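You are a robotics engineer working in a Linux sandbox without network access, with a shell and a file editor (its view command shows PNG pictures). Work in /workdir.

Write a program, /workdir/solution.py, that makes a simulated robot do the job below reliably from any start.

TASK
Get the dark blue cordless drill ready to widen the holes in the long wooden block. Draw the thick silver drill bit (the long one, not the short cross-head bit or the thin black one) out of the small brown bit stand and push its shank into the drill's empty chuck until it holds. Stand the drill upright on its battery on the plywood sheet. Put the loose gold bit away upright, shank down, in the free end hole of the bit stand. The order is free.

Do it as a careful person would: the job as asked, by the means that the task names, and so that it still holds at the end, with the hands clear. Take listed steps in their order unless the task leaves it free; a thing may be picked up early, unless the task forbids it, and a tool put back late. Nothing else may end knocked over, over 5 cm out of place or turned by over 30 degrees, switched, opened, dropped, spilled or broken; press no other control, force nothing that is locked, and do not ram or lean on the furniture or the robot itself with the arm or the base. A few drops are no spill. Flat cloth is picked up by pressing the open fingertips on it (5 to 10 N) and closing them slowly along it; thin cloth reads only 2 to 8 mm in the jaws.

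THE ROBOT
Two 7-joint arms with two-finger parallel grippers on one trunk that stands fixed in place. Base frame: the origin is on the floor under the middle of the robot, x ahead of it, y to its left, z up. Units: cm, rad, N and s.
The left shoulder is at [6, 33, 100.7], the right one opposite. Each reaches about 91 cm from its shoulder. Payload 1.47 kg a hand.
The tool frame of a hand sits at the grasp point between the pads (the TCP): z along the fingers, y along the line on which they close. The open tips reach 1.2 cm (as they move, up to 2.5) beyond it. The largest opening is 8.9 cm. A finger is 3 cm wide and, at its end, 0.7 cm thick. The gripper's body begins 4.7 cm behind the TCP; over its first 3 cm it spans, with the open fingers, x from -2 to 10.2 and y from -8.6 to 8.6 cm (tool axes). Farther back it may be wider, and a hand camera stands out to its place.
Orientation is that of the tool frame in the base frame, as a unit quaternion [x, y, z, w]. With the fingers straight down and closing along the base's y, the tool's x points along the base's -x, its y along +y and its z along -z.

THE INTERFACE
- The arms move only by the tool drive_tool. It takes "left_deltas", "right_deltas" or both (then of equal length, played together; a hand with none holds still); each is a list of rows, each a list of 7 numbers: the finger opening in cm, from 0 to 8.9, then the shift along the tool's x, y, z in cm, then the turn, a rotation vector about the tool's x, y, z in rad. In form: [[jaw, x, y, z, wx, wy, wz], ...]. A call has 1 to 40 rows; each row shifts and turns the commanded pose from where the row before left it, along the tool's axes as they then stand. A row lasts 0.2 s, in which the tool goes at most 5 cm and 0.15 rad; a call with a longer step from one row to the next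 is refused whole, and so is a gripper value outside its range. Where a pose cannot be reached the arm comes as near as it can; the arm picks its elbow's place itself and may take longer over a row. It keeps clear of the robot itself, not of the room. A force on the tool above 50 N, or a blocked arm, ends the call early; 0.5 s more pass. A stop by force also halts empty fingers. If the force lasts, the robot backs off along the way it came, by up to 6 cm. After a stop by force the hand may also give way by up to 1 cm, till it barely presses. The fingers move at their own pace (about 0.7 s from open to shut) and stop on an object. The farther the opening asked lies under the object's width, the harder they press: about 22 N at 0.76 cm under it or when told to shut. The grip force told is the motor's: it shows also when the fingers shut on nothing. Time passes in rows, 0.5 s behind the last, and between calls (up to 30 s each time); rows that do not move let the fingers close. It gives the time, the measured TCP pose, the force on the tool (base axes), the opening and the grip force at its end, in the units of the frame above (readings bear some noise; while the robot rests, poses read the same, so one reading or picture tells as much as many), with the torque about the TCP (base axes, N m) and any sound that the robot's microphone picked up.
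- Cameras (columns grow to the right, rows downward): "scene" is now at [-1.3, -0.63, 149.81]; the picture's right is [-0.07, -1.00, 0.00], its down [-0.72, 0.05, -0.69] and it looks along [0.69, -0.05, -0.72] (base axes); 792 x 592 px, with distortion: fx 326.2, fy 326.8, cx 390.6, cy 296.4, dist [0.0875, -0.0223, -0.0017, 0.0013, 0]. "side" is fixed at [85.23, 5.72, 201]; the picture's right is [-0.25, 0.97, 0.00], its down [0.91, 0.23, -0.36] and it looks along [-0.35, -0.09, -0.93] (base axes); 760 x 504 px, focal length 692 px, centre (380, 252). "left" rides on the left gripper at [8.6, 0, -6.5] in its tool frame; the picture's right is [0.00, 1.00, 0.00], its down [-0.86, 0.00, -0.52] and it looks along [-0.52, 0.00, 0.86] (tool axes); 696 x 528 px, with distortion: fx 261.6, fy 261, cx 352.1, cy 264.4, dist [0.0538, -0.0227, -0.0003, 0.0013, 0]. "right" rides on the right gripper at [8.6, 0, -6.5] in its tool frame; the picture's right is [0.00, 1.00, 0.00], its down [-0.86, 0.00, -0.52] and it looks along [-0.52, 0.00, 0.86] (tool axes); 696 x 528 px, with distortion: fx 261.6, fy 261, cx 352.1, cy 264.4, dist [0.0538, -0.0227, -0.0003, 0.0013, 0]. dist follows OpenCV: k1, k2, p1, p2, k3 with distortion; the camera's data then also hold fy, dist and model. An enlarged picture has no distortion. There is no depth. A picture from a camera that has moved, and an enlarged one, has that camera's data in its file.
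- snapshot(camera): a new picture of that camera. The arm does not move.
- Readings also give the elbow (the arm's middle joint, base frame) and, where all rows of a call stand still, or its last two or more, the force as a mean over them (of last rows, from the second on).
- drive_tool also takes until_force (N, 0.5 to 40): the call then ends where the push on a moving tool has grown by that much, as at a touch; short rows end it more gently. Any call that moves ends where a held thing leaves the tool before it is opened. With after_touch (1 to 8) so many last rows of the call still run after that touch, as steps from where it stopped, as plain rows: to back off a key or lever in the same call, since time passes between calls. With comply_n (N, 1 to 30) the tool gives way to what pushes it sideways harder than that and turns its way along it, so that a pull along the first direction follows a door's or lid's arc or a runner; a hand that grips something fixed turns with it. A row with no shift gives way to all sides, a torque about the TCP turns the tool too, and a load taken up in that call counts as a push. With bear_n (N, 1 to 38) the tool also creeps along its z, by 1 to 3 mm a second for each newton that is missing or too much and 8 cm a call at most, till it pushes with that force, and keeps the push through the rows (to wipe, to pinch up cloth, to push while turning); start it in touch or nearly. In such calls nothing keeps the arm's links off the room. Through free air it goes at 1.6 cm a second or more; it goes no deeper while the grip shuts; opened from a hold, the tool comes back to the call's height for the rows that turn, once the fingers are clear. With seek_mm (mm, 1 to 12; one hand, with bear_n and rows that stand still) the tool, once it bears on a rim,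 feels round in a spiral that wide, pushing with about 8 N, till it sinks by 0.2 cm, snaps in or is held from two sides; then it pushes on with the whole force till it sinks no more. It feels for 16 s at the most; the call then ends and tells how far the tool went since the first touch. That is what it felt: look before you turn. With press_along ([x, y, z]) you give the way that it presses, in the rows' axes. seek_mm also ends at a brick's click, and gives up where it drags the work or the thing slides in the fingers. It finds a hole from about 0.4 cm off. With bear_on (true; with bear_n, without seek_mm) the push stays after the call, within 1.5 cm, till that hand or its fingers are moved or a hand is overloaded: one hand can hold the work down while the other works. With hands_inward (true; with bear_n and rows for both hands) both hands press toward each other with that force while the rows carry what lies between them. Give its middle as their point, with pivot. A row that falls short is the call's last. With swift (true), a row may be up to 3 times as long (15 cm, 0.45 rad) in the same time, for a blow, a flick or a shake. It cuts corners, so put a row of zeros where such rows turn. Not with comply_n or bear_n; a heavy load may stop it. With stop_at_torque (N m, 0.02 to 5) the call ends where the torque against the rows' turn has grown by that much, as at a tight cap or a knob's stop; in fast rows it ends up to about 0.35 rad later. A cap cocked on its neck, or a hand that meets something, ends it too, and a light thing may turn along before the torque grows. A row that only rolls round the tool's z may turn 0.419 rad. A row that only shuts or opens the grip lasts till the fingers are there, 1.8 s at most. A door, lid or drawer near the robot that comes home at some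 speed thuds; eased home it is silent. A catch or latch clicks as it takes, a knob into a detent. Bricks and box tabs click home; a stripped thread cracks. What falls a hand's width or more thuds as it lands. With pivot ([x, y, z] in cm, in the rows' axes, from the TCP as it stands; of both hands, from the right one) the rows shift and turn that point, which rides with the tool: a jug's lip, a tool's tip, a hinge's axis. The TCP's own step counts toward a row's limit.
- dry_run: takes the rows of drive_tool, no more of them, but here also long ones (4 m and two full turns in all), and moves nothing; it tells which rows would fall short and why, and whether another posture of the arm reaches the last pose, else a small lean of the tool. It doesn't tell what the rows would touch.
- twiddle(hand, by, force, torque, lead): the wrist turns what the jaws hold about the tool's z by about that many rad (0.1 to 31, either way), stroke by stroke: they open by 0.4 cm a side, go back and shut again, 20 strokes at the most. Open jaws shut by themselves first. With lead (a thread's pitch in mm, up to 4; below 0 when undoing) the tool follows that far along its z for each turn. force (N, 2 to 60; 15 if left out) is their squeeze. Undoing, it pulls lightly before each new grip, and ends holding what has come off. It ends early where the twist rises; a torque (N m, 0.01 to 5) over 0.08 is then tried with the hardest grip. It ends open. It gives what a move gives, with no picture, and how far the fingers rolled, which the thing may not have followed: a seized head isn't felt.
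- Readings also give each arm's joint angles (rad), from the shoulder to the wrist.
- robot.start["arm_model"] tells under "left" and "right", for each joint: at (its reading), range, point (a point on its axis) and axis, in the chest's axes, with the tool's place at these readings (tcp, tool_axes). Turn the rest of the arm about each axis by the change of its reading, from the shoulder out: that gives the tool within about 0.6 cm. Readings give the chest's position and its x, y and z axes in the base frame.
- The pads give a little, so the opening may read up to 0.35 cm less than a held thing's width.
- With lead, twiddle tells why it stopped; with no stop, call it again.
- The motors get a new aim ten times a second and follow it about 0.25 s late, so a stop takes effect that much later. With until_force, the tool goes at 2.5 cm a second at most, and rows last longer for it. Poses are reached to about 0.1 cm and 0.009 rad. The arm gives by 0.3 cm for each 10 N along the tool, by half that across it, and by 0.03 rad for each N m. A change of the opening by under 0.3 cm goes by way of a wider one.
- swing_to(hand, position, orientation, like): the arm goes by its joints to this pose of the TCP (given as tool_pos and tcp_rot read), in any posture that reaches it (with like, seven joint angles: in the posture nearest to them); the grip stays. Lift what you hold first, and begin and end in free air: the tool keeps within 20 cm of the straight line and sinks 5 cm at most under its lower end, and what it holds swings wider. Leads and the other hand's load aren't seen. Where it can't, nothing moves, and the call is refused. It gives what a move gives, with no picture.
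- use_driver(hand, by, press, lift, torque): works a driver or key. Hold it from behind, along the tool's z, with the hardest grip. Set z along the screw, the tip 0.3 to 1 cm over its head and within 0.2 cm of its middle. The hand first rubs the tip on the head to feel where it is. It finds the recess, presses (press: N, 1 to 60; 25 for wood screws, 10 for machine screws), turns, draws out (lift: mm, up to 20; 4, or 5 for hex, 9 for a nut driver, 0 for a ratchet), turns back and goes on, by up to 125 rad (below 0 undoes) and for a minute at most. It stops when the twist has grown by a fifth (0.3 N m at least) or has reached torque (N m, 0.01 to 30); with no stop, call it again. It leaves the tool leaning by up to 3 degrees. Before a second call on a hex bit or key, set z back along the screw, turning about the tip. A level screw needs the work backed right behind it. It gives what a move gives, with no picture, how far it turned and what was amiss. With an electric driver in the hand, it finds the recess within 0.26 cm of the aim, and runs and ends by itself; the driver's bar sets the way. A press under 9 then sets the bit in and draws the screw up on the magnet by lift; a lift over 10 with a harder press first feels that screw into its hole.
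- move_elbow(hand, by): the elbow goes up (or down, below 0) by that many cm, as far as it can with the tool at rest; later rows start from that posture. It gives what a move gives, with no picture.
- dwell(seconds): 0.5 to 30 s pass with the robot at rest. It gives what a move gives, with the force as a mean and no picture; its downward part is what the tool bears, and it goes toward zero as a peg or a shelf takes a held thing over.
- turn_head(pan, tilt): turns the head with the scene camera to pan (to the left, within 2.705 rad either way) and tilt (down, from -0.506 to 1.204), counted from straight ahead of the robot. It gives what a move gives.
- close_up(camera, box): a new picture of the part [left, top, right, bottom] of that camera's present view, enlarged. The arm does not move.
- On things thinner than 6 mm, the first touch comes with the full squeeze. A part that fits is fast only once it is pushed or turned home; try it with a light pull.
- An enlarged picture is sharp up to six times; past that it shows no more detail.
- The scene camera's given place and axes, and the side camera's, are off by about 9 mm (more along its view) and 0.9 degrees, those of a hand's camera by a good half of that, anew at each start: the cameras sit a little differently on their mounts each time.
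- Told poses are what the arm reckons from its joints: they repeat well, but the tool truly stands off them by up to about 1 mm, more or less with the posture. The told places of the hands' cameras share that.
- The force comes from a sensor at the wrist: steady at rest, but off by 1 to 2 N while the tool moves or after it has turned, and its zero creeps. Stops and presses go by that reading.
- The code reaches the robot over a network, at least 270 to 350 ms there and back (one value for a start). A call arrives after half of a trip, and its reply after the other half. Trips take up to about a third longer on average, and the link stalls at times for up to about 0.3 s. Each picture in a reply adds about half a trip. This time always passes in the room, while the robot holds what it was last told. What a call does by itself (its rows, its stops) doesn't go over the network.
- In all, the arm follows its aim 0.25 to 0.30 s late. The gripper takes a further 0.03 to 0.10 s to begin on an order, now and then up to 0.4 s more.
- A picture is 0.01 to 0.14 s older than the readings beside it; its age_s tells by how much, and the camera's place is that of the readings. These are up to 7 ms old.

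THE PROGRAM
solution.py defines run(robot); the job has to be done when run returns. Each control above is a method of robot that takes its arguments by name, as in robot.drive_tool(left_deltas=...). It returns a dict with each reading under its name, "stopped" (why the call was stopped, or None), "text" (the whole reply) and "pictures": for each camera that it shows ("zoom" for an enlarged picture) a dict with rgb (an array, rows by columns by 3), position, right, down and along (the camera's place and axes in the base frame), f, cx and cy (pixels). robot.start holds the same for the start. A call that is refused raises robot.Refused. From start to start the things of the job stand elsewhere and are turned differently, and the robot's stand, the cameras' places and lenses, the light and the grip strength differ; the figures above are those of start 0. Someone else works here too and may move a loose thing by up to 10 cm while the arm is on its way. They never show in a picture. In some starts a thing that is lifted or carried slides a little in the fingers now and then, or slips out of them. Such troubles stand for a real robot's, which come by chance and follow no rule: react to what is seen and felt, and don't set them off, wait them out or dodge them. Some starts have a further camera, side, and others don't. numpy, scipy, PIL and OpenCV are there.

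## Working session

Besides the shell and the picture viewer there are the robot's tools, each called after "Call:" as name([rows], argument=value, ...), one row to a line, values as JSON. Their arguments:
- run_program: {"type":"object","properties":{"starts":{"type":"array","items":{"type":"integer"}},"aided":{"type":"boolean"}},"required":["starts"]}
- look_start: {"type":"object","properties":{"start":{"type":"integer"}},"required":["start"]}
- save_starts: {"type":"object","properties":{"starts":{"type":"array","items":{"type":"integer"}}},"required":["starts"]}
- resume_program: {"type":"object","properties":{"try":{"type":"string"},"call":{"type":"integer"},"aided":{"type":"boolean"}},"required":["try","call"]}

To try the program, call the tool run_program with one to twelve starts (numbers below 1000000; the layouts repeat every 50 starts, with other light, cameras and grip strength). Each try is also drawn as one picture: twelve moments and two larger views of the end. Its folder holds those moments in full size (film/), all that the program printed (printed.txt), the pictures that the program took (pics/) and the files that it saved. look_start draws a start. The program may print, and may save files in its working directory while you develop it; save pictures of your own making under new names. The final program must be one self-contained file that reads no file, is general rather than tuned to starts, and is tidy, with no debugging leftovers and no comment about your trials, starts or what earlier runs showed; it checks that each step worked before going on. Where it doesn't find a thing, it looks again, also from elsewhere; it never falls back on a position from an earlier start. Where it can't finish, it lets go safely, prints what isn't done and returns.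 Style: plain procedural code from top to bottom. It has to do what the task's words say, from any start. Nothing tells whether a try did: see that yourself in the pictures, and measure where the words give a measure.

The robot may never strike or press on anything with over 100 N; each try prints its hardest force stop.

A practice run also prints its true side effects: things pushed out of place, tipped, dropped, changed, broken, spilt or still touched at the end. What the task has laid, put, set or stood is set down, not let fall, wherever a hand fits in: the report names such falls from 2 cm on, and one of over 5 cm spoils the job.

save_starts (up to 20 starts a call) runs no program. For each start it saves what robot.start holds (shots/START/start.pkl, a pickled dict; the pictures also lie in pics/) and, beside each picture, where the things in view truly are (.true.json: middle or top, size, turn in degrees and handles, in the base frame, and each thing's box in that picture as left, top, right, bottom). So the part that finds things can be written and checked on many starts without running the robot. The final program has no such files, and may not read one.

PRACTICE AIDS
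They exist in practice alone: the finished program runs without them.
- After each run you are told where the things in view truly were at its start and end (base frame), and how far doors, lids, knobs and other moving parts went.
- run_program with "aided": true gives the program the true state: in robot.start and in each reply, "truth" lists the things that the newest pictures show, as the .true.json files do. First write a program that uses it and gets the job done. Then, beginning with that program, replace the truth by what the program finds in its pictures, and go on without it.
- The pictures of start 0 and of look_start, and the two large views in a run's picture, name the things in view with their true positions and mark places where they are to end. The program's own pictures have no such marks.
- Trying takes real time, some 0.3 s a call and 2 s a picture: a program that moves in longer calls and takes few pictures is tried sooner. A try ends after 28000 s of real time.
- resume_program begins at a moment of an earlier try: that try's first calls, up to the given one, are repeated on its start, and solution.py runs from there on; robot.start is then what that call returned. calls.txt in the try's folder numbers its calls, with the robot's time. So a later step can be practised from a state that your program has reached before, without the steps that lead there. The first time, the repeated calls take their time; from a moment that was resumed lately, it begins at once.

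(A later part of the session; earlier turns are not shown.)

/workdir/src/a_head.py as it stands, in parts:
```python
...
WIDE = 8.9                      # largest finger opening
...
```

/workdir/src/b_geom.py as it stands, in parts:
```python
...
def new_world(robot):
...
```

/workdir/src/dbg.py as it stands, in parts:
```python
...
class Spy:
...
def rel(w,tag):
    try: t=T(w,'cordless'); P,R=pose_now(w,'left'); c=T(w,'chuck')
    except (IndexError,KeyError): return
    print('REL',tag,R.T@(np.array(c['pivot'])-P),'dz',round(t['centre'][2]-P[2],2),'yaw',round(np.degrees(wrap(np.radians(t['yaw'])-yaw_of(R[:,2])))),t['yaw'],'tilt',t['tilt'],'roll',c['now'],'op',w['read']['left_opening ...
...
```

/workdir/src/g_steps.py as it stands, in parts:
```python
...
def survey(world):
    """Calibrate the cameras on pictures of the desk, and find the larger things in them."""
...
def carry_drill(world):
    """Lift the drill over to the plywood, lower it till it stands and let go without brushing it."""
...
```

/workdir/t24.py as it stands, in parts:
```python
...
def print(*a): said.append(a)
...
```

Call:
run_program(starts=[40,41,42,43,44,45,46,47,48,49], aided=false)

```text
start 40: the program ran to its end; ended at 456 s after 218 calls; force stops 0; side effects: none; picture: runs/043_start40/film.png
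truly, at the start (base frame, cm): drill chuck middle [65.0, 31.1, 106.2], turned to -0.0 degrees (shut 0.0, open 360.0); cordless angle drill middle [65.0, 33.1, 94.4], turned -90.0 degrees; plywood sheet top [62.0, -22.0, 76.2], turned 90.0 degrees; gold drill bit middle [54.7, 20.0, 75.3], turned 90.0 degrees; first bit stand hole top [69.0, 10.7, 76.0], turned -1.0 degrees; wooden block middle [55.7, -4.2, 80.6], turned 90.0 degrees; bar clamp middle [42.4, 5.5, 68.1], turned 152.0 degrees
truly, at the end (base frame, cm): drill chuck middle [49.3, -19.3, 107.4], turned to 1.2 degrees (shut 0.0, open 360.0); cordless angle drill middle [50.8, -20.7, 95.6], turned 137.0 degrees; plywood sheet top [62.0, -22.0, 76.2], turned 90.0 degrees; gold drill bit middle [69.0, 10.8, 80.7], turned 2.0 degrees; first bit stand hole top [69.0, 10.7, 76.0], turned -1.0 degrees; thick silver drill bit middle [46.1, -16.4, 107.4], turned 47.0 degrees; drill direction switch middle [51.0, -21.6, 97.4], slid to 0.5 (shut -0.5, open 0.5); drill trigger middle [50.5, -20.4, 94.1], slid to -0.0 (shut 0.0, open 0.7)
truly, parts that move: drill chuck turns from 0 (shut) to 360 (open) degrees: -0 at the start, -0.7 to 1.3 on the way, 1.2 at the end; drill direction switch slides from -5 (shut) to 5 (open) mm: 5 at the start, 5 to 5 on the way, 5 at the end; drill trigger slides from 0 (shut) to 7 (open) mm: -0 at the start, -0 to -0 on the way, -0 at the end; sleep key slides from 0 (shut) to 2 (open) mm: -0 at the start, -0 to -0 on the way, -0 at the end; mute key slides from 0 (shut) to 2 (open) mm: -0 at the start, -0 to -0 on the way, -0 at the end; zoom key slides from 0 (shut) to 2 (open) mm: -0 at the start, -0 to -0 on the way, -0 at the end; escape key slides from 0 (shut) to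 4 (open) mm: -0 at the start, -0 to -0 on the way, -0 at the end; sliding clamp jaw slides from 0 (shut) to 135 (open) mm: 41.7 at the start, 41.7 to 41.7 on the way, 41.7 at the end

start 41: the program ran to its end; ended at 524 s after 252 calls; force stops 0; side effects: none; picture: runs/043_start41/film.png
truly, at the start (base frame, cm): drill chuck middle [60.0, 31.0, 106.2], turned to -0.0 degrees (shut 0.0, open 360.0); cordless angle drill middle [60.0, 33.1, 94.4], turned -90.0 degrees; plywood sheet top [57.0, -22.0, 76.2], turned 90.0 degrees; gold drill bit middle [49.7, 20.0, 75.3], turned 90.0 degrees; first bit stand hole top [40.0, 35.5, 76.0], turned 106.0 degrees; drill direction switch middle [60.5, 33.9, 96.2], slid to 0.5 (shut -0.5, open 0.5)
truly, at the end (base frame, cm): drill chuck middle [54.1, -19.8, 107.4], turned to -2.3 degrees (shut 0.0, open 360.0); cordless angle drill middle [55.6, -21.2, 95.6], turned 138.0 degrees; plywood sheet top [57.0, -22.0, 76.2], turned 90.0 degrees; gold drill bit middle [40.1, 35.6, 80.7], turned 141.0 degrees; first bit stand hole top [40.0, 35.5, 76.0], turned 106.0 degrees; thick silver drill bit middle [50.9, -16.9, 107.4], turned 48.0 degrees; drill direction switch middle [55.9, -22.1, 97.4], slid to 0.5 (shut -0.5, open 0.5); thin black drill bit middle [40.9, 32.1, 80.7], turned 106.0 degrees
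truly, parts that move: drill chuck turns from 0 (shut) to 360 (open) degrees: -0 at the start, -2.3 to -0 on the way, -2.3 at the end; drill direction switch slides from -5 (shut) to 5 (open) mm: 5 at the start, 5 to 5 on the way, 5 at the end; drill trigger slides from 0 (shut) to 7 (open) mm: -0 at the start, -0 to -0 on the way, -0 at the end; escape key slides from 0 (shut) to 4 (open) mm: -0 at the start, -0 to -0 on the way, -0 at the end; sleep key slides from 0 (shut) to 2 (open) mm: -0 at the start, -0 to -0 on the way, -0 at the end; mute key slides from 0 (shut) to 2 (open) mm: -0 at the start, -0 to -0 on the way, -0 at the end; quieter key slides from 0 (shut) to 2 (open) mm: -0 at the start, -0 to -0 on the way, -0 at the end; zoom key slides from 0 (shut) to 2 (open) mm: -0 at the start, -0 to -0 on the way, -0 at the end
Trouble in putting the gold bit away: the fingers missed the gold bit

start 42: the program ran to its end; ended at 485 s after 219 calls; force stops 0; side effects: none; picture: runs/043_start42/film.png
truly, at the start (base frame, cm): drill chuck middle [65.0, 26.0, 106.2], turned to -0.0 degrees (shut 0.0, open 360.0); cordless angle drill middle [65.0, 28.1, 94.4], turned -90.0 degrees; plywood sheet top [62.0, -27.0, 76.2], turned 90.0 degrees; gold drill bit middle [54.8, 15.0, 75.3], turned 90.0 degrees; first bit stand hole top [56.3, 25.2, 76.0], turned 9.0 degrees; drill direction switch middle [65.5, 28.9, 96.2], slid to 0.5 (shut -0.5, open 0.5); drill trigger middle [65.0, 27.6, 92.9], slid to -0.0 (shut 0.0, open 0.7)
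truly, at the end (base frame, cm): drill chuck middle [53.1, -23.8, 107.4], turned to -7.1 degrees (shut 0.0, open 360.0); cordless angle drill middle [54.7, -25.1, 95.6], turned 140.0 degrees; plywood sheet top [62.0, -27.0, 76.2], turned 90.0 degrees; gold drill bit middle [56.4, 25.1, 80.7], turned 8.0 degrees; first bit stand hole top [56.4, 25.2, 76.0], turned 9.0 degrees; thick silver drill bit middle [49.8, -21.0, 107.4], turned 50.0 degrees; drill direction switch middle [55.0, -26.0, 97.4], slid to 0.5 (shut -0.5, open 0.5); drill trigger middle [54.4, -24.8, 94.1], slid to -0.0 (shut 0.0, open 0.7)
truly, parts that move: drill chuck turns from 0 (shut) to 360 (open) degrees: -0 at the start, -7.2 to -0 on the way, -7.1 at the end; drill direction switch slides from -5 (shut) to 5 (open) mm: 5 at the start, 5 to 5 on the way, 5 at the end; drill trigger slides from 0 (shut) to 7 (open) mm: -0 at the start, -0 to -0 on the way, -0 at the end; sleep key slides from 0 (shut) to 2 (open) mm: -0 at the start, -0 to -0 on the way, -0 at the end; mute key slides from 0 (shut) to 2 (open) mm: -0 at the start, -0 to -0 on the way, -0 at the end; zoom key slides from 0 (shut) to 2 (open) mm: -0 at the start, -0 to -0 on the way, -0 at the end; escape key slides from 0 (shut) to 4 (open) mm: -0 at the start, -0 to -0 on the way, -0 at the end; sliding clamp jaw slides from 0 (shut) to 135 (open) mm: 41.7 at the start, 41.7 to 41.7 on the way, 41.7 at the end

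start 43: the program ran to its end; ended at 603 s after 283 calls; force stops 0; side effects: none; picture: runs/043_start43/film.png
truly, at the start (base frame, cm): drill chuck middle [65.0, 26.0, 106.2], turned to -0.0 degrees (shut 0.0, open 360.0); cordless angle drill middle [65.0, 28.1, 94.4], turned -90.0 degrees; plywood sheet top [62.0, -27.0, 76.2], turned 90.0 degrees; gold drill bit middle [54.8, 15.0, 75.3], turned 90.0 degrees; first bit stand hole top [69.4, 7.6, 76.0], turned -8.0 degrees
truly, at the end (base frame, cm): drill chuck middle [53.1, -27.1, 107.4], turned to -0.3 degrees (shut 0.0, open 360.0); cordless angle drill middle [54.9, -28.1, 95.6], turned 152.0 degrees; plywood sheet top [62.0, -27.0, 76.2], turned 90.0 degrees; gold drill bit middle [69.3, 7.7, 80.7], turned -38.0 degrees; first bit stand hole top [69.4, 7.6, 76.0], turned -8.0 degrees; thick silver drill bit middle [49.3, -25.1, 107.4], turned 62.0 degrees; drill direction switch middle [55.4, -28.9, 97.4], slid to 0.5 (shut -0.5, open 0.5); drill trigger middle [54.5, -27.9, 94.1], slid to -0.0 (shut 0.0, open 0.7)
truly, parts that move: drill chuck turns from 0 (shut) to 360 (open) degrees: -0 at the start, -0.3 to -0 on the way, -0.3 at the end; drill direction switch slides from -5 (shut) to 5 (open) mm: 5 at the start, 5 to 5 on the way, 5 at the end; drill trigger slides from 0 (shut) to 7 (open) mm: -0 at the start, -0 to -0 on the way, -0 at the end; sleep key slides from 0 (shut) to 2 (open) mm: -0 at the start, -0 to -0 on the way, -0 at the end; mute key slides from 0 (shut) to 2 (open) mm: -0 at the start, -0 to -0 on the way, -0 at the end; zoom key slides from 0 (shut) to 2 (open) mm: -0 at the start, -0 to -0 on the way, -0 at the end; escape key slides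 from 0 (shut) to 4 (open) mm: -0 at the start, -0 to -0 on the way, -0 at the end; sliding clamp jaw slides from 0 (shut) to 135 (open) mm: 41.7 at the start, 41.6 to 41.7 on the way, 41.6 at the end
Trouble in putting the gold bit away: the left arm was stopped on its way

start 44: the program ran to its end; ended at 485 s after 223 calls; force stops 0; side effects: none; picture: runs/043_start44/film.png
truly, at the start (base frame, cm): drill chuck middle [70.0, 21.1, 106.2], turned to -0.0 degrees (shut 0.0, open 360.0); cordless angle drill middle [70.0, 23.1, 94.4], turned -90.0 degrees; plywood sheet top [67.0, -32.0, 76.2], turned 90.0 degrees; gold drill bit middle [59.7, 10.0, 75.3], turned 90.0 degrees; first bit stand hole top [56.7, 25.2, 76.0], turned 74.0 degrees
truly, at the end (base frame, cm): drill chuck middle [53.1, -30.8, 107.4], turned to -2.4 degrees (shut 0.0, open 360.0); cordless angle drill middle [54.7, -32.0, 95.6], turned 142.0 degrees; plywood sheet top [67.0, -32.0, 76.2], turned 90.0 degrees; gold drill bit middle [56.8, 25.1, 80.7], turned -1.0 degrees; first bit stand hole top [56.8, 25.1, 76.0], turned 75.0 degrees; thick silver drill bit middle [49.7, -28.1, 107.4], turned 52.0 degrees; drill direction switch middle [55.0, -32.9, 97.4], slid to 0.5 (shut -0.5, open 0.5); drill trigger middle [54.3, -31.7, 94.1], slid to -0.0 (shut 0.0, open 0.7)
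truly, parts that move: drill chuck turns from 0 (shut) to 360 (open) degrees: -0 at the start, -2.4 to -0 on the way, -2.4 at the end; drill direction switch slides from -5 (shut) to 5 (open) mm: 5 at the start, 5 to 5 on the way, 5 at the end; drill trigger slides from 0 (shut) to 7 (open) mm: -0 at the start, -0 to -0 on the way, -0 at the end; sleep key slides from 0 (shut) to 2 (open) mm: -0 at the start, -0 to -0 on the way, -0 at the end; mute key slides from 0 (shut) to 2 (open) mm: -0 at the start, -0 to -0 on the way, -0 at the end; zoom key slides from 0 (shut) to 2 (open) mm: -0 at the start, -0 to -0 on the way, -0 at the end; escape key slides from 0 (shut) to 4 (open) mm: -0 at the start, -0 to -0 on the way, -0 at the end; sliding clamp jaw slides from 0 (shut) to 135 (open) mm: 41.7 at the start, 41.7 to 41.7 on the way, 41.7 at the end

start 45: the program ran to its end; ended at 449 s after 216 calls; force stops 0; side effects: none; picture: runs/043_start45/film.png
truly, at the start (base frame, cm): drill chuck middle [60.0, 31.0, 106.2], turned to -0.0 degrees (shut 0.0, open 360.0); cordless angle drill middle [60.0, 33.1, 94.4], turned -90.0 degrees; plywood sheet top [57.0, -22.0, 76.2], turned 90.0 degrees; gold drill bit middle [49.8, 20.0, 75.3], turned 90.0 degrees; first bit stand hole top [63.4, 11.6, 76.0], turned -86.0 degrees; wooden block middle [50.6, -4.2, 80.6], turned 90.0 degrees; bar clamp middle [37.4, 5.5, 68.1], turned 152.0 degrees
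truly, at the end (base frame, cm): drill chuck middle [53.4, -19.0, 107.4], turned to -8.5 degrees (shut 0.0, open 360.0); cordless angle drill middle [55.0, -20.2, 95.6], turned 142.0 degrees; plywood sheet top [57.0, -22.0, 76.2], turned 90.0 degrees; gold drill bit middle [63.4, 11.6, 80.7], turned 54.0 degrees; first bit stand hole top [63.4, 11.6, 76.0], turned -86.0 degrees; thick silver drill bit middle [50.0, -16.4, 107.4], turned -128.0 degrees; drill direction switch middle [55.3, -21.1, 97.4], slid to 0.5 (shut -0.5, open 0.5)
truly, parts that move: drill chuck turns from 0 (shut) to 360 (open) degrees: -0 at the start, -8.5 to 0.1 on the way, -8.5 at the end; drill direction switch slides from -5 (shut) to 5 (open) mm: 5 at the start, 5 to 5 on the way, 5 at the end; drill trigger slides from 0 (shut) to 7 (open) mm: -0 at the start, -0 to -0 on the way, -0 at the end; escape key slides from 0 (shut) to 4 (open) mm: -0 at the start, -0 to -0 on the way, -0 at the end; sleep key slides from 0 (shut) to 2 (open) mm: -0 at the start, -0 to -0 on the way, -0 at the end; mute key slides from 0 (shut) to 2 (open) mm: -0 at the start, -0 to -0 on the way, -0 at the end; quieter key slides from 0 (shut) to 2 (open) mm: -0 at the start, -0 to -0 on the way, -0 at the end; zoom key slides from 0 (shut) to 2 (open) mm: -0 at the start, -0 to -0 on the way, -0 at the end

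start 46: the program ran to its end; ended at 527 s after 251 calls; force stops 0; side effects: none; picture: runs/043_start46/film.png
truly, at the start (base frame, cm): drill chuck middle [65.0, 31.0, 106.2], turned to -0.0 degrees (shut 0.0, open 360.0); cordless angle drill middle [65.0, 33.1, 94.4], turned -90.0 degrees; plywood sheet top [62.0, -22.0, 76.2], turned 90.0 degrees; gold drill bit middle [54.8, 20.0, 75.3], turned 90.0 degrees; first bit stand hole top [47.7, 28.1, 76.0], turned -99.0 degrees; wooden block middle [55.6, -4.2, 80.6], turned 90.0 degrees; bar clamp middle [42.4, 5.5, 68.1], turned 152.0 degrees; drill direction switch middle [65.5, 33.9, 96.2], slid to 0.5 (shut -0.5, open 0.5)
truly, at the end (base frame, cm): drill chuck middle [51.0, -19.6, 107.4], turned to -0.1 degrees (shut 0.0, open 360.0); cordless angle drill middle [52.4, -21.0, 95.6], turned 136.0 degrees; plywood sheet top [62.0, -22.0, 76.2], turned 90.0 degrees; gold drill bit middle [47.9, 28.2, 80.7], turned 99.0 degrees; first bit stand hole top [47.9, 28.1, 76.0], turned -100.0 degrees; thick silver drill bit middle [47.9, -16.6, 107.4], turned -134.0 degrees; drill direction switch middle [52.6, -21.9, 97.4], slid to 0.5 (shut -0.5, open 0.5)
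truly, parts that move: drill chuck turns from 0 (shut) to 360 (open) degrees: -0 at the start, -0.1 to -0 on the way, -0.1 at the end; drill direction switch slides from -5 (shut) to 5 (open) mm: 5 at the start, 5 to 5 on the way, 5 at the end; drill trigger slides from 0 (shut) to 7 (open) mm: -0 at the start, -0 to -0 on the way, -0 at the end; sleep key slides from 0 (shut) to 2 (open) mm: -0 at the start, -0 to -0 on the way, -0 at the end; mute key slides from 0 (shut) to 2 (open) mm: -0 at the start, -0 to -0 on the way, -0 at the end; zoom key slides from 0 (shut) to 2 (open) mm: -0 at the start, -0 to -0 on the way, -0 at the end; escape key slides from 0 (shut) to 4 (open) mm: -0 at the start, -0 to -0 on the way, -0 at the end; sliding clamp jaw slides from 0 (shut) to 135 (open) mm: 41.7 at the start, 41.7 to 41.7 on the way, 41.7 at the end
Trouble in putting the gold bit away: the fingers missed the gold bit

start 47: the program ran to its end; ended at 772 s after 413 calls; force stops 0; side effects: drill tipped; drill was dropped, not set down; picture: runs/043_start47/film.png
truly, at the start (base frame, cm): drill chuck middle [60.0, 31.0, 106.2], turned to -0.0 degrees (shut 0.0, open 360.0); cordless angle drill middle [60.0, 33.1, 94.4], turned -90.0 degrees; plywood sheet top [57.0, -22.0, 76.2], turned 90.0 degrees; gold drill bit middle [49.8, 20.0, 75.3], turned 90.0 degrees; first bit stand hole top [43.1, 25.2, 76.0], turned -141.0 degrees; drill direction switch middle [60.5, 33.9, 96.2], slid to 0.5 (shut -0.5, open 0.5); drill trigger middle [60.0, 32.6, 92.9], slid to -0.0 (shut 0.0, open 0.7); bar clamp middle [37.4, 5.5, 68.1], turned 152.0 degrees; thick silver drill bit middle [48.6, 29.6, 80.7], turned -141.0 degrees; thin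 black drill bit middle [45.8, 27.4, 80.7], turned -141.0 degrees
truly, at the end (base frame, cm): drill chuck middle [52.8, -46.6, 78.7], turned to -14.9 degrees (shut 0.0, open 360.0); cordless angle drill middle [55.2, -34.8, 79.3], turned 179.0 degrees; plywood sheet top [57.0, -22.0, 76.2], turned 90.0 degrees; gold drill bit middle [43.2, 25.2, 80.7], turned -17.0 degrees; first bit stand hole top [43.1, 25.2, 76.0], turned -141.0 degrees
truly, parts that move: drill chuck turns from 0 (shut) to 360 (open) degrees: -0 at the start, -14.9 to -0 on the way, -14.9 at the end; drill direction switch slides from -5 (shut) to 5 (open) mm: 5 at the start, -5 to 5 on the way, -5 at the end; drill trigger slides from 0 (shut) to 7 (open) mm: -0 at the start, -0 to -0 on the way, -0 at the end; sleep key slides from 0 (shut) to 2 (open) mm: -0 at the start, -0 to -0 on the way, -0 at the end; mute key slides from 0 (shut) to 2 (open) mm: -0 at the start, -0 to -0 on the way, -0 at the end; escape key slides from 0 (shut) to 4 (open) mm: -0 at the start, -0 to -0 on the way, -0 at the end; zoom key slides from 0 (shut) to 2 (open) mm: -0 at the start, -0 to -0 on the way, -0 at the end; quieter key slides from 0 (shut) to 2 (open) mm: -0 at the start, -0 to -0 on the way, -0 at the end
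Trouble in standing the drill on the plywood: the upright drill is not in sight
Trouble in standing the drill on the plywood: the upright drill is not in sight
Trouble in standing the drill on the plywood: the upright drill is not in sight
Trouble in standing the drill on the plywood: the upright drill is not in sight
Trouble in standing the drill on the plywood: the upright drill is not in sight
Not done: standing the drill on the plywood
Not done: fitting the silver bit
Trouble in putting the gold bit away: the fingers missed the gold bit

start 48: the program ran to its end; ended at 439 s after 212 calls; force stops 0; side effects: none; picture: runs/043_start48/film.png
truly, at the start (base frame, cm): drill chuck middle [65.0, 26.1, 106.2], turned to -0.0 degrees (shut 0.0, open 360.0); cordless angle drill middle [65.0, 28.1, 94.4], turned -90.0 degrees; plywood sheet top [62.0, -27.0, 76.2], turned 90.0 degrees; gold drill bit middle [54.7, 15.0, 75.3], turned 90.0 degrees; first bit stand hole top [62.5, 8.6, 76.0], turned 7.0 degrees; drill direction switch middle [65.5, 28.9, 96.2], slid to 0.5 (shut -0.5, open 0.5)
truly, at the end (base frame, cm): drill chuck middle [54.2, -25.0, 107.4], turned to -1.0 degrees (shut 0.0, open 360.0); cordless angle drill middle [55.8, -26.3, 95.6], turned 140.0 degrees; plywood sheet top [62.0, -27.0, 76.2], turned 90.0 degrees; gold drill bit middle [62.5, 8.7, 80.7], turned 1.0 degrees; first bit stand hole top [62.5, 8.6, 76.0], turned 7.0 degrees; thick silver drill bit middle [50.9, -22.2, 107.4], turned 50.0 degrees; drill direction switch middle [56.1, -27.2, 97.4], slid to 0.5 (shut -0.5, open 0.5); drill trigger middle [55.5, -26.0, 94.1], slid to -0.0 (shut 0.0, open 0.7)
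truly, parts that move: drill chuck turns from 0 (shut) to 360 (open) degrees: -0 at the start, -1 to -0 on the way, -1 at the end; drill direction switch slides from -5 (shut) to 5 (open) mm: 5 at the start, 5 to 5 on the way, 5 at the end; drill trigger slides from 0 (shut) to 7 (open) mm: -0 at the start, -0 to -0 on the way, -0 at the end; sleep key slides from 0 (shut) to 2 (open) mm: -0 at the start, -0 to -0 on the way, -0 at the end; mute key slides from 0 (shut) to 2 (open) mm: -0 at the start, -0 to -0 on the way, -0 at the end; zoom key slides from 0 (shut) to 2 (open) mm: -0 at the start, -0 to -0 on the way, -0 at the end; escape key slides from 0 (shut) to 4 (open) mm: -0 at the start, -0 to -0 on the way, -0 at the end; sliding clamp jaw slides from 0 (shut) to 135 (open) mm: 41.7 at the start, 41.7 to 41.7 on the way, 41.7 at the end

start 49: the program ran to its end; ended at 566 s after 270 calls; force stops 0; side effects: none; picture: runs/043_start49/film.png
truly, at the start (base frame, cm): drill chuck middle [60.0, 26.0, 106.2], turned to -0.0 degrees (shut 0.0, open 360.0); cordless angle drill middle [60.0, 28.1, 94.4], turned -90.0 degrees; plywood sheet top [57.0, -27.0, 76.2], turned 90.0 degrees; gold drill bit middle [49.8, 15.0, 75.3], turned 90.0 degrees; first bit stand hole top [46.8, 10.2, 76.0], turned 175.0 degrees; drill direction switch middle [60.5, 28.9, 96.2], slid to 0.5 (shut -0.5, open 0.5)
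truly, at the end (base frame, cm): drill chuck middle [53.8, -24.0, 107.4], turned to -4.9 degrees (shut 0.0, open 360.0); cordless angle drill middle [55.3, -25.4, 95.6], turned 139.0 degrees; plywood sheet top [57.0, -27.0, 76.2], turned 90.0 degrees; gold drill bit middle [46.7, 10.2, 80.7], turned -41.0 degrees; first bit stand hole top [46.8, 10.2, 76.0], turned 175.0 degrees; thick silver drill bit middle [50.6, -21.2, 107.4], turned -131.0 degrees; drill direction switch middle [55.6, -26.3, 97.4], slid to 0.5 (shut -0.5, open 0.5); drill trigger middle [55.0, -25.1, 94.1], slid to -0.0 (shut 0.0, open 0.7)
truly, parts that move: drill chuck turns from 0 (shut) to 360 (open) degrees: -0 at the start, -4.9 to -0 on the way, -4.9 at the end; drill direction switch slides from -5 (shut) to 5 (open) mm: 5 at the start, 5 to 5 on the way, 5 at the end; drill trigger slides from 0 (shut) to 7 (open) mm: -0 at the start, -0 to -0 on the way, -0 at the end; sleep key slides from 0 (shut) to 2 (open) mm: -0 at the start, -0 to -0 on the way, -0 at the end; escape key slides from 0 (shut) to 4 (open) mm: -0 at the start, -0 to -0 on the way, -0 at the end; f-one key slides from 0 (shut) to 4 (open) mm: -0 at the start, -0 to -0 on the way, -0 at the end; zoom key slides from 0 (shut) to 2 (open) mm: -0 at the start, -0 to -0 on the way, -0 at the end; f-two key slides from 0 (shut) to 4 (open) mm: -0 at the start, -0 to -0 on the way, -0 at the end
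Trouble in putting the gold bit away: the left arm has no clear way there
```

View /workdir/runs/043_start47/film.png

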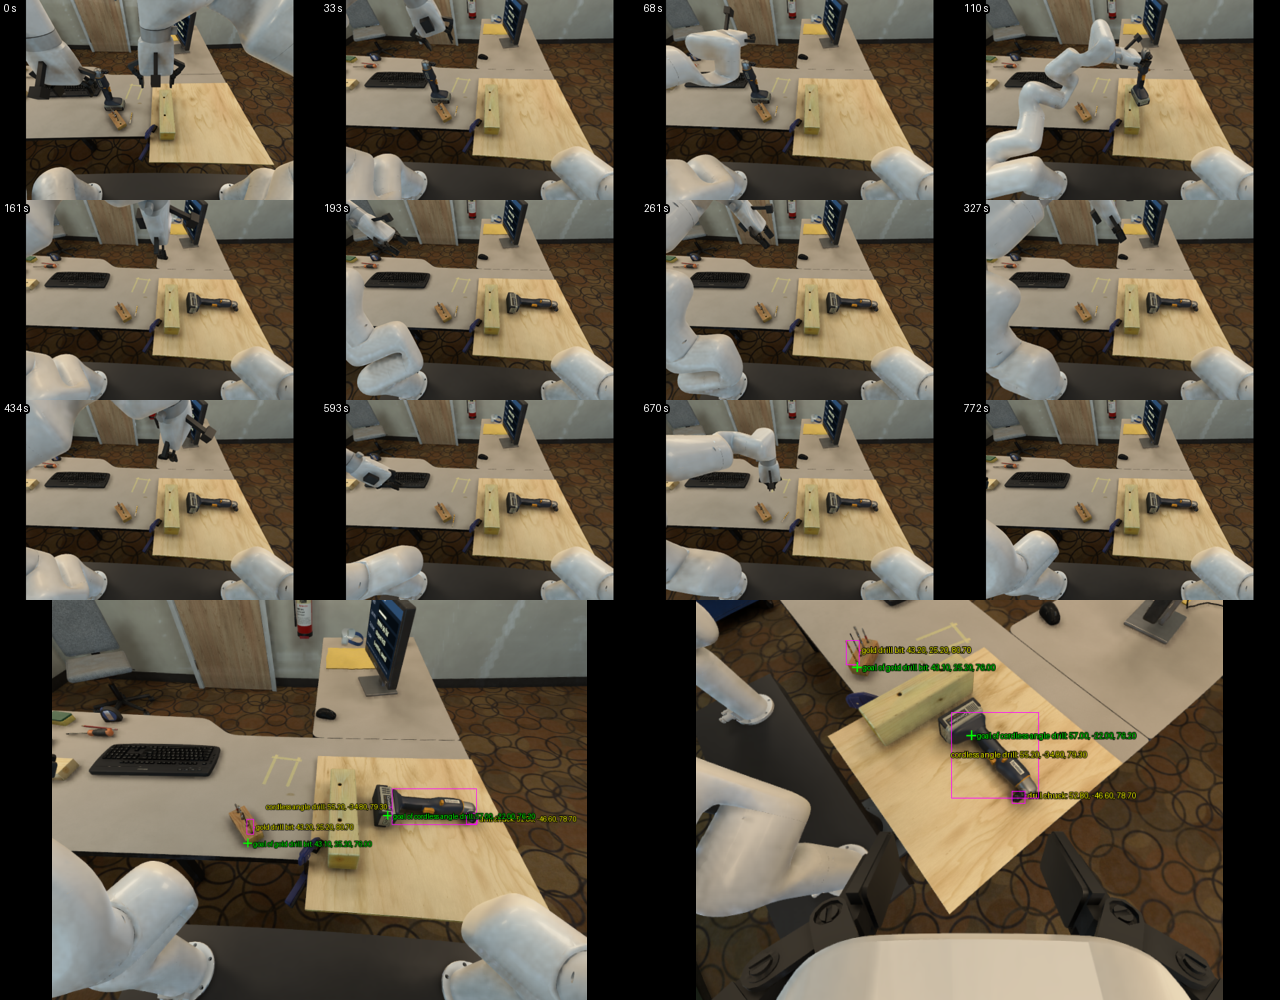

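```bash
cd /workdir && cp solution.py fallback2.py && ls runs/043_start47 runs/043_start47/film | head -40 && sed -n 28,70p runs/043_start47/calls.txt | cut -c1-260; ls runs/043_start47/pics | grep png | head -30
```

```text
runs/043_start47:
calls.txt
film
film.png
pics
printed.txt
solution.py

runs/043_start47/film:
00_0s.png
01_33s.png
02_68s.png
03_110s.png
04_161s.png
05_193s.png
06_261s.png
07_327s.png
08_434s.png
09_593s.png
10_670s.png
11_772s.png
28 38.8 s swing_to
29 40.5 s swing_to
30 41.6 s drive_tool
31 41.9 s snapshot
32 44.5 s swing_to
33 45.7 s swing_to
34 47.5 s drive_tool
35 47.8 s snapshot
36 48.2 s snapshot
37 68.1 s swing_to
38 69.7 s swing_to
39 71.2 s drive_tool
40 71.5 s close_up
41 76.7 s drive_tool
42 77.0 s close_up
43 79.6 s drive_tool
44 80.1 s close_up
45 82.8 s drive_tool
46 84.7 s drive_tool
47 89.9 s drive_tool
48 96.5 s drive_tool
49 98.9 s drive_tool
50 103.8 s drive_tool
51 105.3 s drive_tool
52 107.8 s drive_tool
53 109.7 s drive_tool
54 111.2 s drive_tool
55 112.6 s drive_tool
56 114.0 s drive_tool
57 116.2 s drive_tool
58 117.7 s drive_tool
59 119.3 s drive_tool
60 120.4 s drive_tool
61 121.8 s drive_tool
62 123.2 s drive_tool
63 125.0 s drive_tool
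64 126.5 s drive_tool
65 130.4 s swing_to
66 132.3 s swing_to
67 135.2 s swing_to
68 136.2 s drive_tool
69 136.7 s close_up
70 139.2 s swing_to
000_left.png
000_right.png
000_scene.png
000_side.png
008_left.png
013_left.png
018_left.png
023_left.png
028_left.png
033_left.png
038_left.png
043_left.png
044_scene.png
049_zoom.png
052_zoom.png
054_zoom.png
087_zoom.png
091_zoom.png
094_zoom.png
098_left.png
102_left.png
107_left.png
112_left.png
116_left.png
121_left.png
125_left.png
130_left.png
131_scene.png
135_zoom.png
139_zoom.png
```

View /workdir/runs/043_start47/film/03_110s.png

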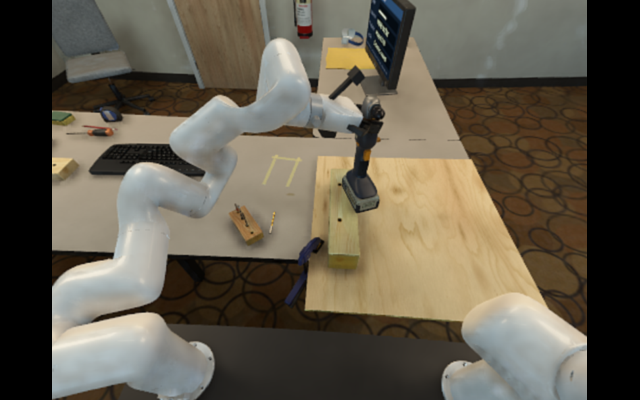

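```bash
cd /workdir && cat src/dbg.py; cat mk.sh; cat x15.py; cat lt.sh; cat src/wrap.py
```

```text
# ---- development wrapper
import pickle, time, sys
np.set_printoptions(precision=2, suppress=True, linewidth=170)
class Spy:
    def __init__(s, r): s.r=r; s.start=r.start; s.Refused=r.Refused; s.n=0; s.last=r.start; s.log=[]
    def __getattr__(s, name):
        f=getattr(s.r,name)
        def g(**k):
            st=[]; fr=sys._getframe(1)
            while fr and fr.f_code.co_name not in('run','real_run'): st.append(fr.f_code.co_name); fr=fr.f_back
            try: r=f(**k)
            except s.Refused as e:
                print('   # REFUSED',name,e); raise
            s.n+=1
            for t in r.get('truth',[]):
                if t['name'] not in SEEN: SEEN.add(t['name']); print('   SEEN',*[v for k,v in t.items() if k in('name','centre','size','yaw','foot_top_z')])
            h=k.get('hand') or ('left' if 'left_deltas' in k else 'right' if 'right_deltas' in k else None)
            if 't' in r: s.last=r
            s.log.append((s.n,name,{a:b for a,b in r.items() if a!='pictures'}))
            if h and 't' in r:
                ex={a[-11:]:b for a,b in r.items() if a not in s.start and 'joints allow' not in a and 'stopped' not in a and ('mean' not in a or h in a)}
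                print('   #',s.n,'<'.join(st[:4]),h[0],'t',r['t'],r[h+'_tool_pos'],'F',r[h+'_contact_force'],'op',r[h+'_opening'],r[h+'_finger_force'],'q',np.array(r[h+'_joint angles']).round(1),(r['stopped'] or '').replace('the force on the tool changed by as much as was asked','TOUCH').split('; the comm')[0][8:],ex or '')
            elif name in('snapshot','close_up'): print('   #',s.n,name,k)
            return r
        return g
def T(world,n):
    return [t for t in world['read']['truth'] if n in t['name']][0]
def tell(world,*names):
    for t in world['read'].get('truth',[]):
        if any(n in t['name'] for n in names): print('   T',*[v for k,v in t.items() if k in('name','centre','yaw','tilt','foot_top_z','now','axis')])
def rel(w,tag):
    try: t=T(w,'cordless'); P,R=pose_now(w,'left'); c=T(w,'chuck')
    except (IndexError,KeyError): return
    print('REL',tag,R.T@(np.array(c['pivot'])-P),'dz',round(t['centre'][2]-P[2],2),'yaw',round(np.degrees(wrap(np.radians(t['yaw'])-yaw_of(R[:,2])))),t['yaw'],'tilt',t['tilt'],'roll',c['now'],'op',w['read']['left_opening'],force_now(w,'left'))
KEPT=[0]; SEEN=set()
def keep(name,w,*args):
    KEPT[0]+=1
    pickle.dump(({k:({a:b for a,b in v.items() if a!='pictures'} if k=='read' else v) for k,v in w.items() if k not in('robot','whole')},args),open(f'k{KEPT[0]:02d}_{name}.pkl','wb'))
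def revive(robot,path,jaw=None):
    w,args=pickle.load(open('/workdir/runs/'+path,'rb')); w['robot']=Spy(robot); w['whole']={}
    if jaw is not None: w['jaw']['left']=jaw
    rest(w,'left',1); snap(w,'scene'); snap(w,'left')
    return w,args
r_=np.radians

def inhand(w,tag,kind='gold'):
    snap(w,'left'); rest(w,'left',1); P,R=pose_now(w,'left')
    try: t=T(w,kind)
    except IndexError: print('IN',tag,'unseen'); return
    print('IN',tag,'t',w['read']['t'],'z %.1f'%P[2],R.T@(np.array(t['centre'])-P),t['centre'],t['tilt'],t['foot_top_z'],'op',w['read']['left_opening'])
cat src/[a-z]_*.py src/dbg.py $1 src/wrap.py > solution.py
attempt.__defaults__=(6,)
for d in "$@"; do echo -n "== $d: "; grep "^pinch\|^lift\|^direct\|^raise\|^drag\|^Trouble\|^Not done\|Error\|REFUSED\|^carry\|^held\|^peck\|^push\|^seated\|^gold in\|left the tool\|thud" $d/log.txt | sed -E 's/^peck.*/p/; s/^   # ([0-9]+ [a-z_<]+).*(left the tool|thud).*/\1 \2/; s/([0-9]\.[0-9]{2})[0-9]+/\1/g; s/  +/ /g; s/ # REFUSED.*/REF/; s/^(held.*\] [0-9.]+ [-0-9.]+) .*/\1/' | cut -c1-130 | tr '\n' ';' ; echo; done

real_run=run
def run(robot):
    import contextlib, traceback
    with open('log.txt','w',buffering=1) as f, contextlib.redirect_stdout(f):
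        try: real_run(robot)
        except Exception: traceback.print_exc(file=f); print('CRASH',file=sys.stderr)
```

```bash
cd /workdir && cat > x16.py <<'EOF'
def run(robot):
    robot=Spy(robot)
    world=new_world(robot)
    survey(world)
    old=play
    def play2(w,h,rows,**o):
        r=old(w,h,rows,**o)
        if w['jaw']['left']!=WIDE or flag: flag.append(1); rel(w,'x')
        return r
    flag=[]
    globals()['play']=play2
    carry_drill(world)
EOF
sh mk.sh x16.py
```

```text
(no output)
```

Call:
run_program(starts=[47], aided=true)

```text
start 47: the program ran to its end; ended at 126 s after 62 calls; force stops 0; side effects: none; picture: runs/044_start47/film.png
truly, at the start (base frame, cm): drill chuck middle [60.0, 31.0, 106.2], turned to -0.0 degrees (shut 0.0, open 360.0); cordless angle drill middle [60.0, 33.1, 94.4], turned -90.0 degrees; plywood sheet top [57.0, -22.0, 76.2], turned 90.0 degrees; gold drill bit middle [49.8, 20.0, 75.3], turned 90.0 degrees; first bit stand hole top [43.1, 25.2, 76.0], turned -141.0 degrees; drill direction switch middle [60.5, 33.9, 96.2], slid to 0.5 (shut -0.5, open 0.5); drill trigger middle [60.0, 32.6, 92.9], slid to -0.0 (shut 0.0, open 0.7); bar clamp middle [37.4, 5.5, 68.1], turned 152.0 degrees; thick silver drill bit middle [48.6, 29.6, 80.7], turned -141.0 degrees; thin black drill bit middle [45.8, 27.4, 80.7], turned -141.0 degrees
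truly, at the end (base frame, cm): drill chuck middle [52.7, -19.8, 107.4], turned to -10.7 degrees (shut 0.0, open 360.0); cordless angle drill middle [54.7, -20.4, 95.6], turned 164.0 degrees; plywood sheet top [57.0, -22.0, 76.2], turned 90.0 degrees; gold drill bit middle [49.8, 20.0, 75.3], turned 90.0 degrees; first bit stand hole top [43.1, 25.2, 76.0], turned -141.0 degrees; drill direction switch middle [55.3, -21.1, 97.4], slid to 0.5 (shut -0.5, open 0.5); drill trigger middle [54.2, -20.2, 94.1], slid to -0.0 (shut 0.0, open 0.7); wooden block middle [50.6, -4.2, 80.6], turned 90.0 degrees; two amp-hour battery pack middle [54.4, -20.3, 79.8], turned 164.0 degrees; plywood sheet middle [53.1, -25.8, 75.6], turned 90.0 degrees
truly, parts that move: drill chuck turns from 0 (shut) to 360 (open) degrees: -0 at the start, -10.7 to -0 on the way, -10.7 at the end; drill direction switch slides from -5 (shut) to 5 (open) mm: 5 at the start, 5 to 5 on the way, 5 at the end; drill trigger slides from 0 (shut) to 7 (open) mm: -0 at the start, -0 to -0 on the way, -0 at the end; sleep key slides from 0 (shut) to 2 (open) mm: -0 at the start, -0 to -0 on the way, -0 at the end; mute key slides from 0 (shut) to 2 (open) mm: -0 at the start, -0 to -0 on the way, -0 at the end; escape key slides from 0 (shut) to 4 (open) mm: -0 at the start, -0 to -0 on the way, -0 at the end; zoom key slides from 0 (shut) to 2 (open) mm: -0 at the start, -0 to -0 on the way, -0 at the end; quieter key slides from 0 (shut) to 2 (open) mm: -0 at the start, -0 to -0 on the way, -0 at the end
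```

```bash
cd /workdir && grep -A60 "^carry" runs/044_start47/log.txt | grep -v SEEN | cut -c1-230 | head -70; cat > solution.py <<'EOF'
def run(robot):
    s=robot.start
    print({k:v for k,v in s.items() if k not in ('pictures','arm_model','truth','text') and 'right' not in k and 'chest' not in k})
    for t in s.get('truth',[]):
        if 'cordless' in t['name'] or 'chuck' in t['name']: print({k:v for k,v in t.items() if k in('name','centre','yaw','tilt','foot_top_z','now')})
EOF
```

```text
carry 105 [ 57.   -21.   106.33]
   # 39 play<play2<rest<set_jaw l t 68.6 [53.13, 33.14, 115.29] F [1.3, 1.1, 0.0] op 8.88 0.0 q [ 0.1 -0.3  0.4  2.4  1.6 -0.6 -1.2]  {'_mean force': [1.21, 1.14, 0.04]}
   # 40 close_up {'camera': 'left', 'box': [203, 216, 500, 441]}
ring [ 60.04  35.24 103.68] 0.33470738
   # 41 play<play2<glide<grip_drill l t 74.1 [53.09, 33.13, 105.25] F [-0.2, -0.1, 0.3] op 8.88 0.1 q [ 0.1 -0.2  0.3  2.7  1.1 -0.7 -0.6]  
   # 42 close_up {'camera': 'left', 'box': [130, 84, 575, 422]}
ring [ 60.04  35.24 103.68] 0.33281532
   # 43 play<play2<glide<grip_drill l t 77.1 [56.54, 34.22, 103.8] F [0.3, 0.2, -0.3] op 8.88 0.0 q [ 0.  -0.1  0.3  2.6  0.9 -0.8 -0.5]  
   # 44 close_up {'camera': 'left', 'box': [68, 76, 639, 509]}
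ring [ 60.04  35.24 103.68] 0.26381394
   # 45 play<play2<glide<grip_drill l t 80.1 [60.28, 35.27, 102.52] F [-0.1, -0.2, 0.2] op 8.88 0.1 q [ 0.   0.1  0.3  2.5  0.8 -0.8 -0.4]  
   # 46 play<play2<rest<set_jaw l t 82.0 [60.22, 35.22, 102.53] F [0.3, -2.3, 0.3] op 5.64 28.0 q [ 0.   0.1  0.3  2.5  0.8 -0.8 -0.4]  {'_mean force': [0.04, -1.64, 0.21]}
REL x [ 2.97  2.32 -2.21] dz -8.25 yaw -107 -90.0 tilt 0 roll 0.0 op 5.64 [ 0.3 -2.3  0.3]
REL grip [ 2.97  2.32 -2.21] dz -8.25 yaw -107 -90.0 tilt 0 roll 0.0 op 5.64 [ 0.3 -2.3  0.3]
   # 47 play<play2<glide<carry_drill l t 87.2 [60.31, 35.38, 117.37] F [0.6, -0.3, -15.1] op 5.6 26.8 q [ 0.  -0.1  0.3  2.1  1.7 -0.5 -1.4]  
REL x [ 2.74  2.42 -2.4 ] dz -8.39 yaw -107 -90.0 tilt 3 roll -0.0 op 5.6 [  0.6  -0.3 -15.1]
REL carry [ 2.74  2.42 -2.4 ] dz -8.39 yaw -107 -90.0 tilt 3 roll -0.0 op 5.6 [  0.6  -0.3 -15.1]
   # 48 play<play2<glide<carry_drill l t 96.9 [56.81, -20.96, 117.67] F [-0.2, -0.4, -15.3] op 5.6 26.6 q [ 0.4  0.5  0.4  1.3  1.1  0.8 -1.5]  
REL x [ 2.7   2.54 -2.23] dz -8.49 yaw -107 163.0 tilt 2 roll -0.4 op 5.6 [ -0.2  -0.4 -15.3]
REL carry [ 2.7   2.54 -2.23] dz -8.49 yaw -107 163.0 tilt 2 roll -0.4 op 5.6 [ -0.2  -0.4 -15.3]
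   # 49 play<play2<glide<carry_drill l t 101.7 [56.98, -21.09, 106.05] F [-0.3, -0.1, -15.4] op 5.6 27.1 q [ 0.3  0.6  0.4  1.5  1.2  0.7 -1.8]  
REL x [ 2.74  2.5  -2.17] dz -8.47 yaw -107 163.0 tilt 3 roll -0.4 op 5.6 [ -0.3  -0.1 -15.4]
REL carry [ 2.74  2.5  -2.17] dz -8.47 yaw -107 163.0 tilt 3 roll -0.4 op 5.6 [ -0.3  -0.1 -15.4]
   # 50 play<play2<glide<shift_by l t 105.3 [57.02, -21.13, 104.26] F [0.4, -1.1, -10.1] op 5.6 27.1 q [ 0.3  0.6  0.4  1.5  1.3  0.7 -1.8] in row 14 (left hand): TOUCH 
REL x [ 2.73  2.54 -2.19] dz -8.48 yaw -106 164.0 tilt 3 roll -0.5 op 5.6 [  0.4  -1.1 -10.1]
   # 51 play<play2<glide<shift_by l t 106.8 [57.06, -21.13, 104.24] F [1.4, -2.3, -3.7] op 5.6 27.3 q [ 0.3  0.6  0.4  1.5  1.3  0.7 -1.8]  
REL x [ 2.74  2.59 -2.21] dz -8.46 yaw -106 164.0 tilt 3 roll -0.5 op 5.6 [ 1.4 -2.3 -3.7]
   # 52 play<play2<rest<set_jaw l t 109.3 [57.18, -21.07, 104.11] F [1.3, -0.7, -4.7] op 6.8 0.0 q [ 0.3  0.6  0.4  1.5  1.3  0.7 -1.8]  {'_mean force': [1.01, -0.78, -6.96]}
REL x [ 2.67  3.   -1.91] dz -8.63 yaw -106 164.0 tilt 0 roll -10.7 op 6.8 [ 1.3 -0.7 -4.7]
   # 53 play<play2<glide<shift_by l t 112.0 [56.95, -21.14, 102.14] F [-1.4, -0.3, 1.3] op 6.84 0.6 q [ 0.3  0.6  0.5  1.5  1.3  0.7 -1.9]  
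REL x [ 4.51  2.77 -2.63] dz -6.66 yaw -106 164.0 tilt 0 roll -10.7 op 6.84 [-1.4 -0.3  1.3]
   # 54 play<play2<rest<ease_off l t 113.4 [56.96, -21.13, 102.13] F [-1.6, -0.2, 0.4] op 6.88 1.3 q [ 0.3  0.6  0.5  1.5  1.3  0.7 -1.9]  {'_mean force': [-1.53, -0.24, 0.69]}
REL x [ 4.52  2.77 -2.63] dz -6.65 yaw -106 164.0 tilt 0 roll -10.7 op 6.88 [-1.6 -0.2  0.4]
   # 55 play<play2<glide<shift_by l t 114.9 [56.34, -21.22, 102.42] F [0.0, 0.0, 0.2] op 6.84 0.1 q [ 0.3  0.6  0.5  1.5  1.3  0.7 -1.9]  
REL x [ 4.23  2.14 -2.61] dz -6.94 yaw -106 164.0 tilt 0 roll -10.7 op 6.84 [0.  0.  0.2]
   # 56 play<play2<rest<ease_off l t 116.3 [56.35, -21.21, 102.39] F [-0.1, -0.1, 0.0] op 6.84 0.1 q [ 0.3  0.6  0.5  1.5  1.3  0.7 -1.9]  {'_mean force': [-0.06, -0.11, 0.0]}
REL x [ 4.26  2.15 -2.61] dz -6.91 yaw -106 164.0 tilt 0 roll -10.7 op 6.84 [-0.1 -0.1  0. ]
   # 57 play<play2<rest<set_jaw l t 118.0 [56.34, -21.21, 102.39] F [-0.1, -0.2, 0.0] op 8.88 0.1 q [ 0.3  0.6  0.5  1.5  1.3  0.7 -1.9]  {'_mean force': [-0.06, -0.19, 0.06]}
REL x [ 4.26  2.14 -2.61] dz -6.91 yaw -106 164.0 tilt 0 roll -10.7 op 8.88 [-0.1 -0.2  0. ]
   # 58 play<play2<glide<shift_by l t 119.0 [56.34, -21.21, 102.39] F [0.0, -0.1, 0.0] op 8.88 0.1 q [ 0.3  0.6  0.5  1.5  1.3  0.7 -1.9]  {'_mean force': [-0.08, -0.16, 0.09]}
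REL x [ 4.26  2.14 -2.61] dz -6.91 yaw -106 164.0 tilt 0 roll -10.7 op 8.88 [ 0.  -0.1  0. ]
   # 59 play<play2<rest<ease_off l t 120.5 [56.35, -21.21, 102.39] F [-0.2, -0.2, 0.2] op 8.88 0.1 q [ 0.3  0.6  0.5  1.5  1.3  0.7 -1.9]  {'_mean force': [-0.03, -0.17, 0.16]}
REL x [ 4.26  2.15 -2.61] dz -6.91 yaw -106 164.0 tilt 0 roll -10.7 op 8.88 [-0.2 -0.2  0.2]
   # 60 play<play2<rest<set_jaw l t 122.0 [56.35, -21.21, 102.39] F [0.0, -0.2, 0.1] op 8.88 0.1 q [ 0.3  0.6  0.5  1.5  1.3  0.7 -1.9]  {'_mean force': [-0.02, -0.21, 0.14]}
REL x [ 4.26  2.15 -2.61] dz -6.91 yaw -106 164.0 tilt 0 roll -10.7 op 8.88 [ 0.  -0.2  0.1]
   # 61 play<play2<glide<shift_by l t 123.8 [56.32, -13.23, 102.31] F [-0.1, -0.4, 0.0] op 8.88 0.0 q [ 0.1  0.4  0.5  1.7  1.4  0.8 -2. ]  
REL x [7.04 2.13 4.88] dz -6.83 yaw -106 164.0 tilt 0 roll -10.7 op 8.88 [-0.1 -0.4  0. ]
   # 62 play<play2<glide<shift_by l t 126.2 [56.37, -13.25, 117.4] F [-0.2, -0.2, 0.2] op 8.88 0.0 q [ 0.2  0.3  0.4  1.5  1.2  0.9 -1.6]  
REL x [-7.14  2.26  9.98] dz -21.92 yaw -106 164.0 tilt 0 roll -10.7 op 8.88 [-0.2 -0.2  0.2]
REL free [-7.14  2.26  9.98] dz -21.92 yaw -106 164.0 tilt 0 roll -10.7 op 8.88 [-0.2 -0.2  0.2]
```

Call:
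resume_program(try="043_start47", call=50, aided=true)

```text
start 47: the program ran to its end; ended at 104 s after 0 calls; force stops 0; side effects: drill is still touched; picture: runs/045_start47/film.png
truly, at the start (base frame, cm): drill chuck middle [60.0, 31.0, 106.2], turned to -0.0 degrees (shut 0.0, open 360.0); cordless angle drill middle [60.0, 33.1, 94.4], turned -90.0 degrees; plywood sheet top [57.0, -22.0, 76.2], turned 90.0 degrees; gold drill bit middle [49.8, 20.0, 75.3], turned 90.0 degrees; first bit stand hole top [43.1, 25.2, 76.0], turned -141.0 degrees; drill direction switch middle [60.5, 33.9, 96.2], slid to 0.5 (shut -0.5, open 0.5); drill trigger middle [60.0, 32.6, 92.9], slid to -0.0 (shut 0.0, open 0.7); bar clamp middle [37.4, 5.5, 68.1], turned 152.0 degrees; thick silver drill bit middle [48.6, 29.6, 80.7], turned -141.0 degrees; thin black drill bit middle [45.8, 27.4, 80.7], turned -141.0 degrees
truly, at the end (base frame, cm): drill chuck middle [53.2, -9.2, 116.7], turned to -0.0 degrees (shut 0.0, open 360.0); cordless angle drill middle [56.0, -8.8, 105.0], turned -163.0 degrees; plywood sheet top [57.0, -22.0, 76.2], turned 90.0 degrees; gold drill bit middle [49.8, 20.0, 75.3], turned 90.0 degrees; first bit stand hole top [43.1, 25.2, 76.0], turned -141.0 degrees; drill direction switch middle [56.8, -9.0, 106.9], slid to 0.5 (shut -0.5, open 0.5); drill trigger middle [55.8, -9.0, 103.5], slid to -0.0 (shut 0.0, open 0.7); two amp-hour battery pack middle [57.1, -9.1, 89.3], turned -163.0 degrees; wooden block middle [50.6, -4.2, 80.6], turned 90.0 degrees; plywood sheet middle [53.2, -25.9, 75.6], turned 90.0 degrees; bar clamp middle [37.4, 5.5, 68.1], turned 152.0 degrees
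truly, parts that move: drill chuck turns from 0 (shut) to 360 (open) degrees: -0 at the start, -0 to -0 on the way, -0 at the end; drill direction switch slides from -5 (shut) to 5 (open) mm: 5 at the start, 5 to 5 on the way, 5 at the end; drill trigger slides from 0 (shut) to 7 (open) mm: -0 at the start, -0 to -0 on the way, -0 at the end; zoom key slides from 0 (shut) to 2 (open) mm: -0 at the start, -0 to -0 on the way, -0 at the end; accent key slides from 0 (shut) to 4 (open) mm: -0 at the start, -0 to -0 on the way, -0 at the end
{'stopped': "stopped in row 20 (left hand): the force on the tool changed by as much as was asked; the commanded pose now lies on the row's line, as far along as the tool got", 't': 103.8, 'left_tool_pos': [57.59, -8.27, 113.57], 'left_tcp_rot': [0.684, -0.451, 0.478, 0.316], 'left_contact_force': [0.6, -0.1, -11.2], 'left_moment': [0.06, 0.09, 0.01], 'left_opening': 5.53, 'left_finger_force': 25.8, 'left_joint angles': [2.906, -1.393, -0.977, 1.478, 1.52, -0.963, -2.964], 'left_elbow': [34.59, 35.4, 108.81], "left joints allow a turn about the tool's z of": [0.0, -5.934], 'head pan, tilt': [0.052, 0.85], 'stopped in row 20 (left hand)': "the force on the tool changed by as much as was asked; the commanded pose now lies on the row's line, as far along as the tool got"}
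{'name': 'drill chuck', 'centre': [53.2, -9.2, 116.7], 'now': -0.0}
{'name': 'cordless angle drill', 'centre': [56.0, -8.8, 105.0], 'yaw': -163.0, 'tilt': 5, 'foot_top_z': [90.8, 119.3]}
```

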